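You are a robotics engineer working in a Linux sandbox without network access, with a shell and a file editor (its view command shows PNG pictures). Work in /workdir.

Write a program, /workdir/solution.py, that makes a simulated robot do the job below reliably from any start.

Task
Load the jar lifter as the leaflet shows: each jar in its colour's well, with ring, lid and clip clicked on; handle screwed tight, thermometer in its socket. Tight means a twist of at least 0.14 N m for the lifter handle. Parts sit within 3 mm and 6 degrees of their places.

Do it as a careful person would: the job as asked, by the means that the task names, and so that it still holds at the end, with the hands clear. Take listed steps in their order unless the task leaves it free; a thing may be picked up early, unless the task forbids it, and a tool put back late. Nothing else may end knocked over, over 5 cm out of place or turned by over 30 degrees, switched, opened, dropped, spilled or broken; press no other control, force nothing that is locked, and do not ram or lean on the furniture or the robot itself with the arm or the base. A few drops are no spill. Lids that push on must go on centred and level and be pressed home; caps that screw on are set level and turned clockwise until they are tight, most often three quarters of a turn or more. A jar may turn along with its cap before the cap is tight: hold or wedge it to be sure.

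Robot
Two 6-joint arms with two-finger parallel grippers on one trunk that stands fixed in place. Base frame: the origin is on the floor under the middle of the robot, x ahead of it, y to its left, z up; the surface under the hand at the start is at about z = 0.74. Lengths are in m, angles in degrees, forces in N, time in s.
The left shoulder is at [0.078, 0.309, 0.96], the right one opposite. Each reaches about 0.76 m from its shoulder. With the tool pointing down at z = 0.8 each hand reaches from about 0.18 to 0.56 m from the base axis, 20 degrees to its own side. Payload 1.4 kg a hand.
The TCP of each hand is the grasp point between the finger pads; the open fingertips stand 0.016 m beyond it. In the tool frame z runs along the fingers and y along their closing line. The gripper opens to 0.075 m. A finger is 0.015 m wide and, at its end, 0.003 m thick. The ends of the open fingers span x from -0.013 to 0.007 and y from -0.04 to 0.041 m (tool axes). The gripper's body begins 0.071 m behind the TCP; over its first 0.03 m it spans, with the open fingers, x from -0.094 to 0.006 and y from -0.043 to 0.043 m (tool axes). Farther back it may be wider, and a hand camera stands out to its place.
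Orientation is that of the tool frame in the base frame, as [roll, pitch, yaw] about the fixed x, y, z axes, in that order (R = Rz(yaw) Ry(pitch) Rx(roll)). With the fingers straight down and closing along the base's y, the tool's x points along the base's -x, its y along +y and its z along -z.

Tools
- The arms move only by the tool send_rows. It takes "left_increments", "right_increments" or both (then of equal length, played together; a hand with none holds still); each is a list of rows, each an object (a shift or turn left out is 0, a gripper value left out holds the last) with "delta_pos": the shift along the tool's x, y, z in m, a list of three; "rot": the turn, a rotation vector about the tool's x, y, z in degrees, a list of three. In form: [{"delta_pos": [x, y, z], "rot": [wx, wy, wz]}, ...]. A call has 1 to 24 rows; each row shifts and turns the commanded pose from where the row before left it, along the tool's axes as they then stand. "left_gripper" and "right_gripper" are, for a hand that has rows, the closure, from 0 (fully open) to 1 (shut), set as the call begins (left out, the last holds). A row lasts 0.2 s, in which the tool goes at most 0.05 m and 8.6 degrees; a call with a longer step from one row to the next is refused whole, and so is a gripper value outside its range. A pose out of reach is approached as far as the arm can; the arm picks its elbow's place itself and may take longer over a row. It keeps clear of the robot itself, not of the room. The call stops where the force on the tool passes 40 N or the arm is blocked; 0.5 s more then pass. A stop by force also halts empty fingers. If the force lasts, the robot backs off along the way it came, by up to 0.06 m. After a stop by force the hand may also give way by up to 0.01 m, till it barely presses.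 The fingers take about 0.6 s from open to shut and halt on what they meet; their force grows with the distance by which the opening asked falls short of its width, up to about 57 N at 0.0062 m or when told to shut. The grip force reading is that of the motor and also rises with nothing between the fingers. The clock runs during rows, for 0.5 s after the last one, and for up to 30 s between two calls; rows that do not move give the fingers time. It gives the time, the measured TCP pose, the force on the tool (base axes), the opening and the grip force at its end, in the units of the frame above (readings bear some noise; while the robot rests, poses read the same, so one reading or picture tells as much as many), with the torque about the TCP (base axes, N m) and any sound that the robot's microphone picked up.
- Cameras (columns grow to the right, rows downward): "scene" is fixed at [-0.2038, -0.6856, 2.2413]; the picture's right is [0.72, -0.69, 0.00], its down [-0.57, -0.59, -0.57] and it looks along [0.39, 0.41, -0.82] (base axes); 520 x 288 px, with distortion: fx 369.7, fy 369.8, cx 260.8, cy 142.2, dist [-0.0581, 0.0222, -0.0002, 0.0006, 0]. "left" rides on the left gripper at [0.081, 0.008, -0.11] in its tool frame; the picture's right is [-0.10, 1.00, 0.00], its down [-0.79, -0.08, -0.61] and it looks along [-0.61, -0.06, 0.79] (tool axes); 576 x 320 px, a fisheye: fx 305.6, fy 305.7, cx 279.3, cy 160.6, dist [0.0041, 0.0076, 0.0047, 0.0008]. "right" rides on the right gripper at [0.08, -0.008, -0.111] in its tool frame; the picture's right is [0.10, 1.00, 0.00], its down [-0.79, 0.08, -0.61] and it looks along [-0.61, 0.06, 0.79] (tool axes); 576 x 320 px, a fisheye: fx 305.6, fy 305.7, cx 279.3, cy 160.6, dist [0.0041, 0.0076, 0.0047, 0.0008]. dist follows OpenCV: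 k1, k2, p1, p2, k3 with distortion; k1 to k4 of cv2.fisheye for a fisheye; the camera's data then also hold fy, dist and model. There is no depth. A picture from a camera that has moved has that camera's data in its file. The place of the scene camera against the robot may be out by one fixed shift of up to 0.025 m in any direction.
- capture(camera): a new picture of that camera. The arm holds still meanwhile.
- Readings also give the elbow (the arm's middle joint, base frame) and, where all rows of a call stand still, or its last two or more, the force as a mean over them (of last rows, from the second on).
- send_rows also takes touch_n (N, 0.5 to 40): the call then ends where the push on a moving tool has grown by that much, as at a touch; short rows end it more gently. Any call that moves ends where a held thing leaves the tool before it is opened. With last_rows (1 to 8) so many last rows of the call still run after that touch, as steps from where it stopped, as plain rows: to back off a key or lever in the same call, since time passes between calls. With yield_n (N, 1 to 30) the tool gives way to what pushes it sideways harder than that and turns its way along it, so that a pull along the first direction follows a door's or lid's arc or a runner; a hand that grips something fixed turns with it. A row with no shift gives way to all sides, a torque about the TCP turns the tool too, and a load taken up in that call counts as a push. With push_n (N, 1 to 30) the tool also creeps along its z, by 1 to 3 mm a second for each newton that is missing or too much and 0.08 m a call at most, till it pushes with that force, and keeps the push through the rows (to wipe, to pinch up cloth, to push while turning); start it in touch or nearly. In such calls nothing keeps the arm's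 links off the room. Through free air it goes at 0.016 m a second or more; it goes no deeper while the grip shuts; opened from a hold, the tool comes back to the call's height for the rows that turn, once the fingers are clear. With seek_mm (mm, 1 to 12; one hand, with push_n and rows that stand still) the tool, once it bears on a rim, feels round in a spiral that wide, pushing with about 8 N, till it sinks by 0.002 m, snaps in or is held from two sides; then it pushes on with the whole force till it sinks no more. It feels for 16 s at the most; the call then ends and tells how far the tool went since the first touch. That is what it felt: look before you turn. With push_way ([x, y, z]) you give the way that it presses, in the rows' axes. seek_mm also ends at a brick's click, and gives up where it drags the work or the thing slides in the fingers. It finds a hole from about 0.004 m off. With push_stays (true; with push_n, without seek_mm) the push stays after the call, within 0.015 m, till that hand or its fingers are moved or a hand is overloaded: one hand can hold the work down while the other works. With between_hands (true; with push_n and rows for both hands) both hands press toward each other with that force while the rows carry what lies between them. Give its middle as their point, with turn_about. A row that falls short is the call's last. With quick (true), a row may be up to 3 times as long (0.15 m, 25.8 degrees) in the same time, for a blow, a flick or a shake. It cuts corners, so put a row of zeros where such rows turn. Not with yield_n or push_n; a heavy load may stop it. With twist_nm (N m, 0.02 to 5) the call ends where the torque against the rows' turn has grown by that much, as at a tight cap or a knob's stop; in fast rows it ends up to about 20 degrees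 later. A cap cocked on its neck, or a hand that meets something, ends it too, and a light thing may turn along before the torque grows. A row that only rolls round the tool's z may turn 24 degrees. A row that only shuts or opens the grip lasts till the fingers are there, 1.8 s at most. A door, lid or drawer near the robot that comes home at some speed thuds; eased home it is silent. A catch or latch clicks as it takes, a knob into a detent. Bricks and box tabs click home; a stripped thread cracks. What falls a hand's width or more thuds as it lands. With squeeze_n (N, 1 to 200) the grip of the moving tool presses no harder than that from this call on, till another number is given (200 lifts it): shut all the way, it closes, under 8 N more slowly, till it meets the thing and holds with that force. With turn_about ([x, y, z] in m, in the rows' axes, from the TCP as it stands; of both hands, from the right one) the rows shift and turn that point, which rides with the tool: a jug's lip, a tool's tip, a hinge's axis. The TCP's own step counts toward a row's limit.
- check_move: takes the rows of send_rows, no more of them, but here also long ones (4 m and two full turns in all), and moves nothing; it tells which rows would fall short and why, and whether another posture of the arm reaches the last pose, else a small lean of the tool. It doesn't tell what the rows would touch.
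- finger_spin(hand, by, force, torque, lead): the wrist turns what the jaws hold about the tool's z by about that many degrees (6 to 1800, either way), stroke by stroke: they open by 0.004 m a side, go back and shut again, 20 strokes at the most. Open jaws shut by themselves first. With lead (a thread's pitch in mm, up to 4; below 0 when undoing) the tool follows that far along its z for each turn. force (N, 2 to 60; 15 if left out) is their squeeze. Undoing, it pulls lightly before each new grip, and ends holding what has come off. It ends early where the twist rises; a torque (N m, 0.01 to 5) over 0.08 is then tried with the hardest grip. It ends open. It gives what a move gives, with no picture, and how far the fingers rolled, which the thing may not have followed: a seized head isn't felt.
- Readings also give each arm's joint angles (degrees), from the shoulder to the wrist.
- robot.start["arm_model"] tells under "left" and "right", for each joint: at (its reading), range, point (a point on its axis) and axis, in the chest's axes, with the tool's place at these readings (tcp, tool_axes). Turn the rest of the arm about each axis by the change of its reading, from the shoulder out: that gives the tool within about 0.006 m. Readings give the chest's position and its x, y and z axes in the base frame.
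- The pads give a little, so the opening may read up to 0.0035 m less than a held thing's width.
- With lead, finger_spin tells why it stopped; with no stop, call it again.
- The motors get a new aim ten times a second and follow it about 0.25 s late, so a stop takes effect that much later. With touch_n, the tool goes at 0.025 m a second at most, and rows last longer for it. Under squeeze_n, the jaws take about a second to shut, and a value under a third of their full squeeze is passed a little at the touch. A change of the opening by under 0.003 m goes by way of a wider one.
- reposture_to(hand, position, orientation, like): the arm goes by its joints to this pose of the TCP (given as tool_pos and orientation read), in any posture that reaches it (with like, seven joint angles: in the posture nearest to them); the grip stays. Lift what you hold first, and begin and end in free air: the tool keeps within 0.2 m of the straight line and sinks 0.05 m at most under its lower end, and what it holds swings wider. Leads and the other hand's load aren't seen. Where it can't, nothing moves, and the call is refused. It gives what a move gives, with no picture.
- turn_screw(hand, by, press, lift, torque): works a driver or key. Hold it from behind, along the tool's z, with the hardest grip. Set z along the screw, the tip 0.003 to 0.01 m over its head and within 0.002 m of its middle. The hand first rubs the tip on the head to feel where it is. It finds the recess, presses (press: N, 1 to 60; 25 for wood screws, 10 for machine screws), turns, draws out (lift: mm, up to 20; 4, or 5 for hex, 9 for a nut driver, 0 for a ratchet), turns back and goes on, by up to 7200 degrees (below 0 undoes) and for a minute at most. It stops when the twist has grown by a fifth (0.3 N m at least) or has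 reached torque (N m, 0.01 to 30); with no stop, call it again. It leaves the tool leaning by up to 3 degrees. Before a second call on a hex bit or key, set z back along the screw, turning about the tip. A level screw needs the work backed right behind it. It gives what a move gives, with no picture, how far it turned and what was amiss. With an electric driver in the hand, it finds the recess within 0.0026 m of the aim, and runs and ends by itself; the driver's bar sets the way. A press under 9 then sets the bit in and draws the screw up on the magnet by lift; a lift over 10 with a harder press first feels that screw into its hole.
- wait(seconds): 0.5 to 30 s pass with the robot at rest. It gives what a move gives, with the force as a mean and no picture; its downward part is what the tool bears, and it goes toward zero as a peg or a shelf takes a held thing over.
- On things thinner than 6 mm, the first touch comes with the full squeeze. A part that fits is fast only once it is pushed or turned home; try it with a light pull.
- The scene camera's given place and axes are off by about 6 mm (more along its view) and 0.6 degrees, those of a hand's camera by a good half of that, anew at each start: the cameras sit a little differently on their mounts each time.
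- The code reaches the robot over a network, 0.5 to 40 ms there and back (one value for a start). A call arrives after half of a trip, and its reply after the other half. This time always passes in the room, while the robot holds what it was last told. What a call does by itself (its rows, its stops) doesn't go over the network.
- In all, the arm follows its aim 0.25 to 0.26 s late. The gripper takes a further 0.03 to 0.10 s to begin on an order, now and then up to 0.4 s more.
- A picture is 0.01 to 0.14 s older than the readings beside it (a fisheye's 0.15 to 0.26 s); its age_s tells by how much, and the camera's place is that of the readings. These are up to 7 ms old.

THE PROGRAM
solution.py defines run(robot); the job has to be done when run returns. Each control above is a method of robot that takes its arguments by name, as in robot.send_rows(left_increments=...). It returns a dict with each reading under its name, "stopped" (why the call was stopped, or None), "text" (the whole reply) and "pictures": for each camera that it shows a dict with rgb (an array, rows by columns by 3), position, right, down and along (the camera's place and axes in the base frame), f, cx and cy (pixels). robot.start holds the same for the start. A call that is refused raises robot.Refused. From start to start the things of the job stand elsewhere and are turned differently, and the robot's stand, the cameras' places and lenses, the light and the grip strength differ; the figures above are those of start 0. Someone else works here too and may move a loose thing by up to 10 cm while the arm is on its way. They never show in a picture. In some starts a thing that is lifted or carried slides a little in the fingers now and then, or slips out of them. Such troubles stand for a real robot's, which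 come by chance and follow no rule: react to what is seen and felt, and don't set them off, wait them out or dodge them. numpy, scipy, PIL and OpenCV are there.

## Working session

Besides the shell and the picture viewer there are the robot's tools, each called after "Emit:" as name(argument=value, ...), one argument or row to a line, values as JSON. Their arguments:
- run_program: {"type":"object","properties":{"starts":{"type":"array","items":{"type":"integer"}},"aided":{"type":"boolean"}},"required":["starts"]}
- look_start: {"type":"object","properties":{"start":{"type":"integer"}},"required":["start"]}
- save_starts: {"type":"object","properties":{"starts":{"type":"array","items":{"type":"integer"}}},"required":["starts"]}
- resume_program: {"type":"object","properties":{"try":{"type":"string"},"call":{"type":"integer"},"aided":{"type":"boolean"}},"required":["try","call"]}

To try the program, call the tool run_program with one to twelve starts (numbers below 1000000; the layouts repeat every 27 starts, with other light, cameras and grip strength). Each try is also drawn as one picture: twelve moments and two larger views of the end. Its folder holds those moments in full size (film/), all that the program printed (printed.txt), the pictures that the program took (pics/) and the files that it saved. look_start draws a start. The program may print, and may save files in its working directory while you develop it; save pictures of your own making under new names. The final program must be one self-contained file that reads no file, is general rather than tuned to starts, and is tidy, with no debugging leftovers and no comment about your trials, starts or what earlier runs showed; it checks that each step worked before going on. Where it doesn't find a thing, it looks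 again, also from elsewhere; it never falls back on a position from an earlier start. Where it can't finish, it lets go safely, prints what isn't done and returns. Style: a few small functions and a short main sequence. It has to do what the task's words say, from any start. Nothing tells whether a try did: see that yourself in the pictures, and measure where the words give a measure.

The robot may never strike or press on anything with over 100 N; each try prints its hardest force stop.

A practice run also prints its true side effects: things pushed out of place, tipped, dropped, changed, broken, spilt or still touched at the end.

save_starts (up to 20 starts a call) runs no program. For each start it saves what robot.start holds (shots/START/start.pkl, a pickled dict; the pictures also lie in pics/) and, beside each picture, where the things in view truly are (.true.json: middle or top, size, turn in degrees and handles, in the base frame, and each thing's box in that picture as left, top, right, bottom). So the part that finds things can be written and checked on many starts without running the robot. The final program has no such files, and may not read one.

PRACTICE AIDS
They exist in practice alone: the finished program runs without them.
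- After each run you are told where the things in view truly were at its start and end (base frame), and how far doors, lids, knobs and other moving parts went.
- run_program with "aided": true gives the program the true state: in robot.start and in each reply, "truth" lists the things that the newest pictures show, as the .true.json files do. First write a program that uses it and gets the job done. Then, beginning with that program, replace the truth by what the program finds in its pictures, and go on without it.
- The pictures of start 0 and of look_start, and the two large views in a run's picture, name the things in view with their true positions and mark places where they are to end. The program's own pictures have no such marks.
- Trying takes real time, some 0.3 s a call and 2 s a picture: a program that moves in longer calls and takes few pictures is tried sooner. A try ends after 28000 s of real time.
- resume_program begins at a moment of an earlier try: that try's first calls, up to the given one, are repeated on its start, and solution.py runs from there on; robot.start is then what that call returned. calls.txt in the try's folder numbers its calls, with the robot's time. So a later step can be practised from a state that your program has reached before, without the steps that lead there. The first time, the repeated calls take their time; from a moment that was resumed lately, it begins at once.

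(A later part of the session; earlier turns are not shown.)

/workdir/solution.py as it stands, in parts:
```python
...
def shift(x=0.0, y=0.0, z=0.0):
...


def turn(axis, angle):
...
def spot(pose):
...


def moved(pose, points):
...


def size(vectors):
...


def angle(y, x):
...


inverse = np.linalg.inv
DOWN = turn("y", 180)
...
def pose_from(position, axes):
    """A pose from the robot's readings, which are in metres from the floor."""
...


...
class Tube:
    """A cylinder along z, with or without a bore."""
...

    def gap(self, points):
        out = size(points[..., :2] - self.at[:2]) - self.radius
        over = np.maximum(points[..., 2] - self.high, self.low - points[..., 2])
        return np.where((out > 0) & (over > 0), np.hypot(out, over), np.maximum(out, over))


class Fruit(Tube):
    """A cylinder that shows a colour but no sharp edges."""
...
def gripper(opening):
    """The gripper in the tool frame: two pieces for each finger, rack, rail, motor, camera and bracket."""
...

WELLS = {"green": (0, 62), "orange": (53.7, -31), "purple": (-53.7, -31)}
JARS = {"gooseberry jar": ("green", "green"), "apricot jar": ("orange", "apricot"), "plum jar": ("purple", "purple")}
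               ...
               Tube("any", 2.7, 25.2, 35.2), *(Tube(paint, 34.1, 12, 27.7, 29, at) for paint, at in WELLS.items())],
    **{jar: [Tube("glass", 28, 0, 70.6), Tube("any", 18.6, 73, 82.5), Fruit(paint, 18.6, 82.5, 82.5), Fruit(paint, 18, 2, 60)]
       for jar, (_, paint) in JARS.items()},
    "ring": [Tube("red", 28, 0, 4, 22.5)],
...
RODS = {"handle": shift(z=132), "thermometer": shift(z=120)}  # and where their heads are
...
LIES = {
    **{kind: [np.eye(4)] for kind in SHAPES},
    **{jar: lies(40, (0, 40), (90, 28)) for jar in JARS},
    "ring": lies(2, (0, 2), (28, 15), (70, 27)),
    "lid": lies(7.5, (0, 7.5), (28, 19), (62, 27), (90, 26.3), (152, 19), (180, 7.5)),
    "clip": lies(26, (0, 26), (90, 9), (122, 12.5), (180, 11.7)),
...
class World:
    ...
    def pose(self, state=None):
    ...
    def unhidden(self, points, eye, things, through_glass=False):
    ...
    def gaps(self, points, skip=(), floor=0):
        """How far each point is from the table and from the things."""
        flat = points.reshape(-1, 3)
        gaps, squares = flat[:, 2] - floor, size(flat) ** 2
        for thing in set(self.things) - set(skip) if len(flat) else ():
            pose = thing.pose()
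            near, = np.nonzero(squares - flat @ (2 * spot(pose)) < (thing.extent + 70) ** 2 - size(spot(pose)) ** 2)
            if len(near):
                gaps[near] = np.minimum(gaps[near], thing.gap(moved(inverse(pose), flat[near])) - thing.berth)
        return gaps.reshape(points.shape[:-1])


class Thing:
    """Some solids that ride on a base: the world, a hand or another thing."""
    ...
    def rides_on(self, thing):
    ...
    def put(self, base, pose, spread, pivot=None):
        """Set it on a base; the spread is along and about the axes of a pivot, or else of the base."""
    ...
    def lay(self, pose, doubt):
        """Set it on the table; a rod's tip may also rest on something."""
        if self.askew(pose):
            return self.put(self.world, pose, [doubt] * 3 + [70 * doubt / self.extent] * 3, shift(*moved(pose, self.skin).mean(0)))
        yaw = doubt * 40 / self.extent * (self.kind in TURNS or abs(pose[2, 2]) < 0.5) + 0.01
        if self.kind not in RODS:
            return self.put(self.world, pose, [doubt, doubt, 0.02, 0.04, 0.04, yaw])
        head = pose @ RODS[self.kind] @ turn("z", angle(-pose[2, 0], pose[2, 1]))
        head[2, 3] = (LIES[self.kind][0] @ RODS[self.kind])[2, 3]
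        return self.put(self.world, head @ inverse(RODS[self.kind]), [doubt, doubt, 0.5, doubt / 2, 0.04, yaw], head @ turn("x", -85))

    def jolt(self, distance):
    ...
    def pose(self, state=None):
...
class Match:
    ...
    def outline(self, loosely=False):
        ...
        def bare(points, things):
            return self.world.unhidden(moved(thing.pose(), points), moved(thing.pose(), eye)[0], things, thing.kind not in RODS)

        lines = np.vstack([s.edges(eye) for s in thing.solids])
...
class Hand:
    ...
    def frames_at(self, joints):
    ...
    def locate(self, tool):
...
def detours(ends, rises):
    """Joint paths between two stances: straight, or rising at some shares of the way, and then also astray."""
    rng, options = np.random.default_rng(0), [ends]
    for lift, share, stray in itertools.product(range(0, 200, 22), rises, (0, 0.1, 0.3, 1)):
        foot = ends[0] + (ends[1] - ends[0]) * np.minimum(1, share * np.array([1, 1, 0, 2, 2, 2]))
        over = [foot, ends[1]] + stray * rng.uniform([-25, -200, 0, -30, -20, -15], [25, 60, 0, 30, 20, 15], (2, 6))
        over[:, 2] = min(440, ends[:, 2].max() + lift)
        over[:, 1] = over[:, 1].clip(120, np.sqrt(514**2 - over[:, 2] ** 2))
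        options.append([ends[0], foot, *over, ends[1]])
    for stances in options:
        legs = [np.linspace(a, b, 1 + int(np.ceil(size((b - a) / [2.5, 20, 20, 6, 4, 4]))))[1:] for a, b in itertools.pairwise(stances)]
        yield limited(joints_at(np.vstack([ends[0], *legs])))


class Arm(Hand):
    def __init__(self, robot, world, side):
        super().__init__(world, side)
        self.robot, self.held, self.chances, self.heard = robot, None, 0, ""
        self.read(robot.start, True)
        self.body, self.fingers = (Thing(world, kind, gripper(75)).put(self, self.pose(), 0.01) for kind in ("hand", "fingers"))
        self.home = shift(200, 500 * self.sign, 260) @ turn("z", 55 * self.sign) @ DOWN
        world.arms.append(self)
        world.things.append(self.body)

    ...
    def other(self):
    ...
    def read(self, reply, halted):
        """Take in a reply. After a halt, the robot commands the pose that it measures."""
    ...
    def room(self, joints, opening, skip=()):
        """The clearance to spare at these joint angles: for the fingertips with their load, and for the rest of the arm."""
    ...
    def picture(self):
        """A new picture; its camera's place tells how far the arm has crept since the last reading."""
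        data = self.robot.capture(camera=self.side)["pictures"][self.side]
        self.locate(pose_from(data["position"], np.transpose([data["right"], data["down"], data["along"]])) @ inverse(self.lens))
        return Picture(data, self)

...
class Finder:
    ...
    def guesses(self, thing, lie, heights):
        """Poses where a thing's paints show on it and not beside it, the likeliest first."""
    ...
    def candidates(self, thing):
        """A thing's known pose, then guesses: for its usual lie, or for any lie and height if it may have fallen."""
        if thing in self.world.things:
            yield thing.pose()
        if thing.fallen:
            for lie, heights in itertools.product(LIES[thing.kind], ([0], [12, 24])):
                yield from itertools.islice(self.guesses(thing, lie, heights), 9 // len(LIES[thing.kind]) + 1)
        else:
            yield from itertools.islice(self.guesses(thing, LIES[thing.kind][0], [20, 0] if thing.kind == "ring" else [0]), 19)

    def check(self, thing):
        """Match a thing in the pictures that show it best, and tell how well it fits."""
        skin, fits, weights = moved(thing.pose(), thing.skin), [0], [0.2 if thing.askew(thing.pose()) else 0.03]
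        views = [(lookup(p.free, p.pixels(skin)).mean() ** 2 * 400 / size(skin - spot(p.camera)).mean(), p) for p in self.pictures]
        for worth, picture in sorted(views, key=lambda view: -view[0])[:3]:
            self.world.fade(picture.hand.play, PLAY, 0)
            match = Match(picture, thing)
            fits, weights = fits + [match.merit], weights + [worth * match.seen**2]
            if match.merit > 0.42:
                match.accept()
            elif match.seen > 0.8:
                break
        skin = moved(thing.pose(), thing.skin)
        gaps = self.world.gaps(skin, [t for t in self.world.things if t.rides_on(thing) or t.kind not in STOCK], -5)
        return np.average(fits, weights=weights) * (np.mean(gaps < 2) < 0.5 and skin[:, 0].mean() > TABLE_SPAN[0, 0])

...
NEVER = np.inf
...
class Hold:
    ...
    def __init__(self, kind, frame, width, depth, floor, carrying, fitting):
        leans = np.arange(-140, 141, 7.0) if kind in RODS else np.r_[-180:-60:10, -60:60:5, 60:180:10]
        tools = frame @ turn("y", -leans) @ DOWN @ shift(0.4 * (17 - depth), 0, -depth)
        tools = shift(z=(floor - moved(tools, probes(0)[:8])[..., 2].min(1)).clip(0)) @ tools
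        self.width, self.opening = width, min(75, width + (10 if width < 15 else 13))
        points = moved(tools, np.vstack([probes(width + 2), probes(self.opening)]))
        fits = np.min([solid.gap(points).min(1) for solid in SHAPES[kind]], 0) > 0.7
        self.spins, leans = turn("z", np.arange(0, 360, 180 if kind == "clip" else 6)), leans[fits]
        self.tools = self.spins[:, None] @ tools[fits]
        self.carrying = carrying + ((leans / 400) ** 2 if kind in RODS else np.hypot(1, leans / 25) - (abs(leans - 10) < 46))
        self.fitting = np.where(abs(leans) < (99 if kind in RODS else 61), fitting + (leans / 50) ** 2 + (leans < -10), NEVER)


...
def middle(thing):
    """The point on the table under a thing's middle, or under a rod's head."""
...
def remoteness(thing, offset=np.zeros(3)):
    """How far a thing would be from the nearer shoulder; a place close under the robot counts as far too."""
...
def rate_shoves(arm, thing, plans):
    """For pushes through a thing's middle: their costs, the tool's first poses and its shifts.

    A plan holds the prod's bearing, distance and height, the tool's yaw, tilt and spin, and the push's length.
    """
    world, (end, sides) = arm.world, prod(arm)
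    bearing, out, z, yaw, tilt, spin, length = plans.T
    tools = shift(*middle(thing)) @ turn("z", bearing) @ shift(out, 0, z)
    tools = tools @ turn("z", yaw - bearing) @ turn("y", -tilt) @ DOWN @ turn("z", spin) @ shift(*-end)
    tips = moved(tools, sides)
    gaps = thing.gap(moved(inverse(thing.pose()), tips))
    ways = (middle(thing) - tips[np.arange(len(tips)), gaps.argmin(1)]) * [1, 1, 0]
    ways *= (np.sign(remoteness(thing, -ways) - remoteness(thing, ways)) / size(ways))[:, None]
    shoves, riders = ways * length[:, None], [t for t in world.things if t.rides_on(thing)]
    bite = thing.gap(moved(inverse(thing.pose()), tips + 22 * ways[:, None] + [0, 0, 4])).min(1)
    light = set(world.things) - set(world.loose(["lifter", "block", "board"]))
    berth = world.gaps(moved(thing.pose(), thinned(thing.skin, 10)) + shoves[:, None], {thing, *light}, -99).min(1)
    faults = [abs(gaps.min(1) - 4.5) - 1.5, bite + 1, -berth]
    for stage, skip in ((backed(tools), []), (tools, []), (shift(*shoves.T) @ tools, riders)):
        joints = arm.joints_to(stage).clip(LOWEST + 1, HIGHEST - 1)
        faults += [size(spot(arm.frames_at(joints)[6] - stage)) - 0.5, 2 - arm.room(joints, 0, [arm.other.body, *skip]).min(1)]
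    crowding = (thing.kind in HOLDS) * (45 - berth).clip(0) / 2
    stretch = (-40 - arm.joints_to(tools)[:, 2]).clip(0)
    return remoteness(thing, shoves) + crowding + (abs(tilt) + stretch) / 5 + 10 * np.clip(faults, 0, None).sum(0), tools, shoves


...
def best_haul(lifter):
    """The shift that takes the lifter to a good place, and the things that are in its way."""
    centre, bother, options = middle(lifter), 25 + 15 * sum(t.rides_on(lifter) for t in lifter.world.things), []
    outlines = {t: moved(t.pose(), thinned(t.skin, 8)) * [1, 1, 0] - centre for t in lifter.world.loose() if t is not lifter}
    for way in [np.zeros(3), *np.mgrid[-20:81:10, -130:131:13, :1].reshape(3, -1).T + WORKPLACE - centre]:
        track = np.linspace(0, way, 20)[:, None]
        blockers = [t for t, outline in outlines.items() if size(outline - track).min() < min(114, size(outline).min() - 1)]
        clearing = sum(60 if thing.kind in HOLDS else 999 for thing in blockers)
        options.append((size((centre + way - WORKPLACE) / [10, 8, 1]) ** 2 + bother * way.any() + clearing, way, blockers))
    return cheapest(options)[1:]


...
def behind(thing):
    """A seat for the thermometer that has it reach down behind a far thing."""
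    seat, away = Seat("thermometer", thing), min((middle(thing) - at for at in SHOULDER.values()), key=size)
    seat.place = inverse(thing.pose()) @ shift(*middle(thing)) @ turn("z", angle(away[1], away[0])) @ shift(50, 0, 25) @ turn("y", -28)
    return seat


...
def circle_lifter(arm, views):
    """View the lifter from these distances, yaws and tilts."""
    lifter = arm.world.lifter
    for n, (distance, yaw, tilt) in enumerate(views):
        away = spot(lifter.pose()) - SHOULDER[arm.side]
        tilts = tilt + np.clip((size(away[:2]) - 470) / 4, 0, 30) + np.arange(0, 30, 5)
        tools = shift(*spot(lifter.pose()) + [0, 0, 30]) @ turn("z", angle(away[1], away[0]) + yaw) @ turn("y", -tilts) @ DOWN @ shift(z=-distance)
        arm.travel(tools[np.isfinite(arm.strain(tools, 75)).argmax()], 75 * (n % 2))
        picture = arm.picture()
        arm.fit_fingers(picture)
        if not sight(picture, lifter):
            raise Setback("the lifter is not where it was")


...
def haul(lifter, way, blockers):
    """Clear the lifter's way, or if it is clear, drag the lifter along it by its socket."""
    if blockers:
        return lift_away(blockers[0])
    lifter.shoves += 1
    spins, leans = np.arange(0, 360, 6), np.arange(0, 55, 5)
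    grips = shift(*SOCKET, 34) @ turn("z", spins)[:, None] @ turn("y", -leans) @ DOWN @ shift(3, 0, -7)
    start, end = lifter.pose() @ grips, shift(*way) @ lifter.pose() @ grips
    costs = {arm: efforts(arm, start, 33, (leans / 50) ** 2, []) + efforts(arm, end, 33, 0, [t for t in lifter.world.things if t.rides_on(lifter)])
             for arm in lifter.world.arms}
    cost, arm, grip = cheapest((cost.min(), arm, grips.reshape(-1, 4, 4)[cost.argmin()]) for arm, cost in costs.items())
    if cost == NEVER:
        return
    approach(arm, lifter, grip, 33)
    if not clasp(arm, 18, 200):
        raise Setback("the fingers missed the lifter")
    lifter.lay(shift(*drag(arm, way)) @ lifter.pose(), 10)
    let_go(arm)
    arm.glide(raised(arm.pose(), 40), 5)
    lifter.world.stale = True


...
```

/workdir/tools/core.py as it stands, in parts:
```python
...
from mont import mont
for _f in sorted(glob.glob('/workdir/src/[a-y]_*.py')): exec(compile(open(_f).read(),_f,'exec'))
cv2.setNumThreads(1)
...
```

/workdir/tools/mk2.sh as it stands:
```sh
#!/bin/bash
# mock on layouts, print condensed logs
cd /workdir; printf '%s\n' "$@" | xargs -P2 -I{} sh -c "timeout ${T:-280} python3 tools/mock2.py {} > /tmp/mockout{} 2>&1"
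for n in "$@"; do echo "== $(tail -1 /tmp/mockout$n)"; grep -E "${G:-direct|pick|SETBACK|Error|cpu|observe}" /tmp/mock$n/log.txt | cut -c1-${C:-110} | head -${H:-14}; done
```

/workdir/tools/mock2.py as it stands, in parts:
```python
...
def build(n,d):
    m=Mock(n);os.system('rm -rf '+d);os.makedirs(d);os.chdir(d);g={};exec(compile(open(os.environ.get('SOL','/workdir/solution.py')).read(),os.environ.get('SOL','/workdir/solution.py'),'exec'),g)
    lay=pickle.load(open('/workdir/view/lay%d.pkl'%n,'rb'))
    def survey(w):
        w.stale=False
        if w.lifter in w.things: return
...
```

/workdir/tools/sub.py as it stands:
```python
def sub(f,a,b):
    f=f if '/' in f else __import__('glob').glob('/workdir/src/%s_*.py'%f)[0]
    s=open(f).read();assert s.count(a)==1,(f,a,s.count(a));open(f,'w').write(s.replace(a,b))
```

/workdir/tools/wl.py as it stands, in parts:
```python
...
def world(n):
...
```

```bash
cd /workdir; python3 - <<'E'
exec(open('/workdir/tools/sub.py').read())
sub('c','''Tube("any", 18.6, 73, 82.5), Fruit(paint, 18.6, 82.5, 82.5), Fruit(paint, 18, 2, 60)]
       for jar, (_, paint) in JARS.items()},''','''Tube("any", 18.6, 73, 82.5), Fruit(paint, 18.6, 82.5, 82.5),
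             Fruit(paint, 18, 2, 60)] for jar, (_, paint) in JARS.items()},''')
sub('c','WELLS = {','''# Where the lifter has its wells, and for each jar the colour of its well and the paint of its fruit.
WELLS = {''')
sub('e','''            return self.put(self.world, pose, [doubt] * 3 + [70 * doubt / self.extent] * 3, shift(*moved(pose, self.skin).mean(0)))
''','''            centre = shift(*moved(pose, self.skin).mean(0))
            return self.put(self.world, pose, [doubt] * 3 + [70 * doubt / self.extent] * 3, centre)
''')
sub('e','''        return self.put(self.world, head @ inverse(RODS[self.kind]), [doubt, doubt, 0.5, doubt / 2, 0.04, yaw], head @ turn("x", -85))
''','''        spread = [doubt, doubt, 0.5, doubt / 2, 0.04, yaw]
        return self.put(self.world, head @ inverse(RODS[self.kind]), spread, head @ turn("x", -85))
''')
sub('e','''            return self.world.unhidden(moved(thing.pose(), points), moved(thing.pose(), eye)[0], things, thing.kind not in RODS)
''','''            pose = thing.pose()
            return self.world.unhidden(moved(pose, points), moved(pose, eye)[0], things, thing.kind not in RODS)
''')
sub('e','''    def gap(self, points):
        return np.min(''','''    def riders(self):
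        """Itself and all that is seated on it."""
        return [thing for thing in self.world.things if thing.rides_on(self)]

    def gap(self, points):
        return np.min(''')
sub('f','''        legs = [np.linspace(a, b, 1 + int(np.ceil(size((b - a) / [2.5, 20, 20, 6, 4, 4]))))[1:] for a, b in itertools.pairwise(stances)]
''','''        legs = [np.linspace(a, b, 1 + int(np.ceil(size((b - a) / [2.5, 20, 20, 6, 4, 4]))))[1:]
                for a, b in itertools.pairwise(stances)]
''')
sub('f','''        self.body, self.fingers = (Thing(world, kind, gripper(75)).put(self, self.pose(), 0.01) for kind in ("hand", "fingers"))
''','''        self.body = Thing(world, "hand", gripper(75)).put(self, self.pose(), 0.01)
        self.fingers = Thing(world, "fingers", gripper(75)).put(self, self.pose(), 0.01)
''')
sub('f','''        self.locate(pose_from(data["position"], np.transpose([data["right"], data["down"], data["along"]])) @ inverse(self.lens))
''','''        camera = pose_from(data["position"], np.transpose([data["right"], data["down"], data["along"]]))
        self.locate(camera @ inverse(self.lens))
''')
sub('g','''            yield from itertools.islice(self.guesses(thing, LIES[thing.kind][0], [20, 0] if thing.kind == "ring" else [0]), 19)
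''','''            heights = [20, 0] if thing.kind == "ring" else [0]
            yield from itertools.islice(self.guesses(thing, LIES[thing.kind][0], heights), 19)
''')
sub('g','''size(skin - spot(p.camera)).mean(), p) for p in self.pictures]''','''size(skin - spot(p.camera)).mean(), p)
                 for p in self.pictures]''')
sub('h','''        self.fitting = np.where(abs(leans) < (99 if kind in RODS else 61), fitting + (leans / 50) ** 2 + (leans < -10), NEVER)
''','''        steep = abs(leans) < (99 if kind in RODS else 61)
        self.fitting = np.where(steep, fitting + (leans / 50) ** 2 + (leans < -10), NEVER)
''')
sub('h','''    shoves, riders = ways * length[:, None], [t for t in world.things if t.rides_on(thing)]
''','''    shoves = ways * length[:, None]
''')
sub('h','@ tools, riders)):','@ tools, thing.riders())):')
sub('h','''        faults += [size(spot(arm.frames_at(joints)[6] - stage)) - 0.5, 2 - arm.room(joints, 0, [arm.other.body, *skip]).min(1)]
''','''        faults.append(size(spot(arm.frames_at(joints)[6] - stage)) - 0.5)
        faults.append(2 - arm.room(joints, 0, [arm.other.body, *skip]).min(1))
''')
sub('h','''    return remoteness(thing, shoves) + crowding + (abs(tilt) + stretch) / 5 + 10 * np.clip(faults, 0, None).sum(0), tools, shoves
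''','''    costs = remoteness(thing, shoves) + crowding + (abs(tilt) + stretch) / 5 + 10 * np.clip(faults, 0, None).sum(0)
    return costs, tools, shoves
''')
sub('h','25 + 15 * sum(t.rides_on(lifter) for t in lifter.world.things), []','25 + 15 * len(lifter.riders()), []')
sub('h','''    seat.place = inverse(thing.pose()) @ shift(*middle(thing)) @ turn("z", angle(away[1], away[0])) @ shift(50, 0, 25) @ turn("y", -28)
''','''    pose = shift(*middle(thing)) @ turn("z", angle(away[1], away[0])) @ shift(50, 0, 25) @ turn("y", -28)
    seat.place = inverse(thing.pose()) @ pose
''')
sub('i','''        tools = shift(*spot(lifter.pose()) + [0, 0, 30]) @ turn("z", angle(away[1], away[0]) + yaw) @ turn("y", -tilts) @ DOWN @ shift(z=-distance)
''','''        focus = shift(*spot(lifter.pose()) + [0, 0, 30]) @ turn("z", angle(away[1], away[0]) + yaw)
        tools = focus @ turn("y", -tilts) @ DOWN @ shift(z=-distance)
''')
sub('j','[t for t in lifter.world.things if t.rides_on(lifter)])','lifter.riders())')
E
cat > mkfinal <<'E'
#!/usr/bin/env python3
import glob,re
s=''.join(open(f).read() for f in sorted(glob.glob('/workdir/src/[a-y]_*.py')))
s=re.sub(r'\n+# -{20,} ([^\n]*)\n',lambda m:'\n\n\n# '+(' '+m[1]).rjust(98,'-')+'\n',s)
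s=re.sub(r'\n{4,}','\n\n\n',s).rstrip()+'\n'
compile(s,'solution.py','exec');open('/workdir/solution.py','w').write(s)
E
chmod +x mkfinal; ./mk exp/none.py; time G='SETBACK|Error|cpu|haul|rake|File|thermometer <|uncover' H=9 tools/mk2.sh 16 17 25 8
```

```text
== mock 16 464 1033.7000000000007
[0] > haul lifter [-144.9 -126.0 0.0] (lid0)
[15] > haul lifter [-144.9 -126.0 0.0] ()
[404] > pick thermometer <R w38 lean-84 c0.2> 0
[421] > pick thermometer <R w38 lean42 c1.4> 2
[464] cpu 90.03
== mock 17 565 1280.3999999999976
[0] > haul lifter [-59.9 113.0 0.0] ()
[296] > uncover lid2
[296] > rake lid2
[296] > pick thermometer <R w38 lean-56 c0.7> 0
[314] > pick thermometer <R w38 lean49 c1.6> 2
[321] > rake lid2
[447] > uncover clip0
[447] > rake clip0
[521] > pick thermometer <R w38 lean49 c1.3> 2
== mock 25 447 1027.2000000000012
[0] > haul lifter [-118.6 6.5 0.0] ()
[385] > pick thermometer <R w13 lean42 c1.4> 0
[403] > pick thermometer <R w38 lean42 c1.6> 2
[447] cpu 95.26
== mock 8 476 1104.1000000000001
[0] > haul lifter [-141.7 62.4 0.0] ()
[358] > uncover clip0
[358] > rake clip0
[412] > pick thermometer <R w6 lean-84 c0.5> 0
[429] > pick thermometer <R w38 lean42 c1.9> 2
[476] cpu 108.61
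real	4m17.181s
user	7m8.516s
sys	0m8.961s
```

```bash
cd /workdir; ./mkfinal; cp solution.py bak/final_036.py; cp -r src bak/src_036; md5sum solution.py; wc solution.py; grep -c -E "SPY|truth|pickle" solution.py; tail -16 solution.py
```

```text
cb931d245c1641c27830b2fc23f85515  solution.py
 1851 11543 92111 solution.py
0
            print("Setback:", setback)


def run(robot):
    world = World()
    for side in SHOULDER:
        Arm(robot, world, side)
    going = get_bearings(world)
    seats = seats_in_order(world)
    try:
        for seat in seats:
            going = going and fill(world, seat)
    finally:
        clear_away(world)
        undone = [f"{seat.kind} on the {seat.base.kind}" for seat in seats if not seat.done]
        print("Not done: " + ", ".join(undone) if undone else "The lifter is loaded.")
```

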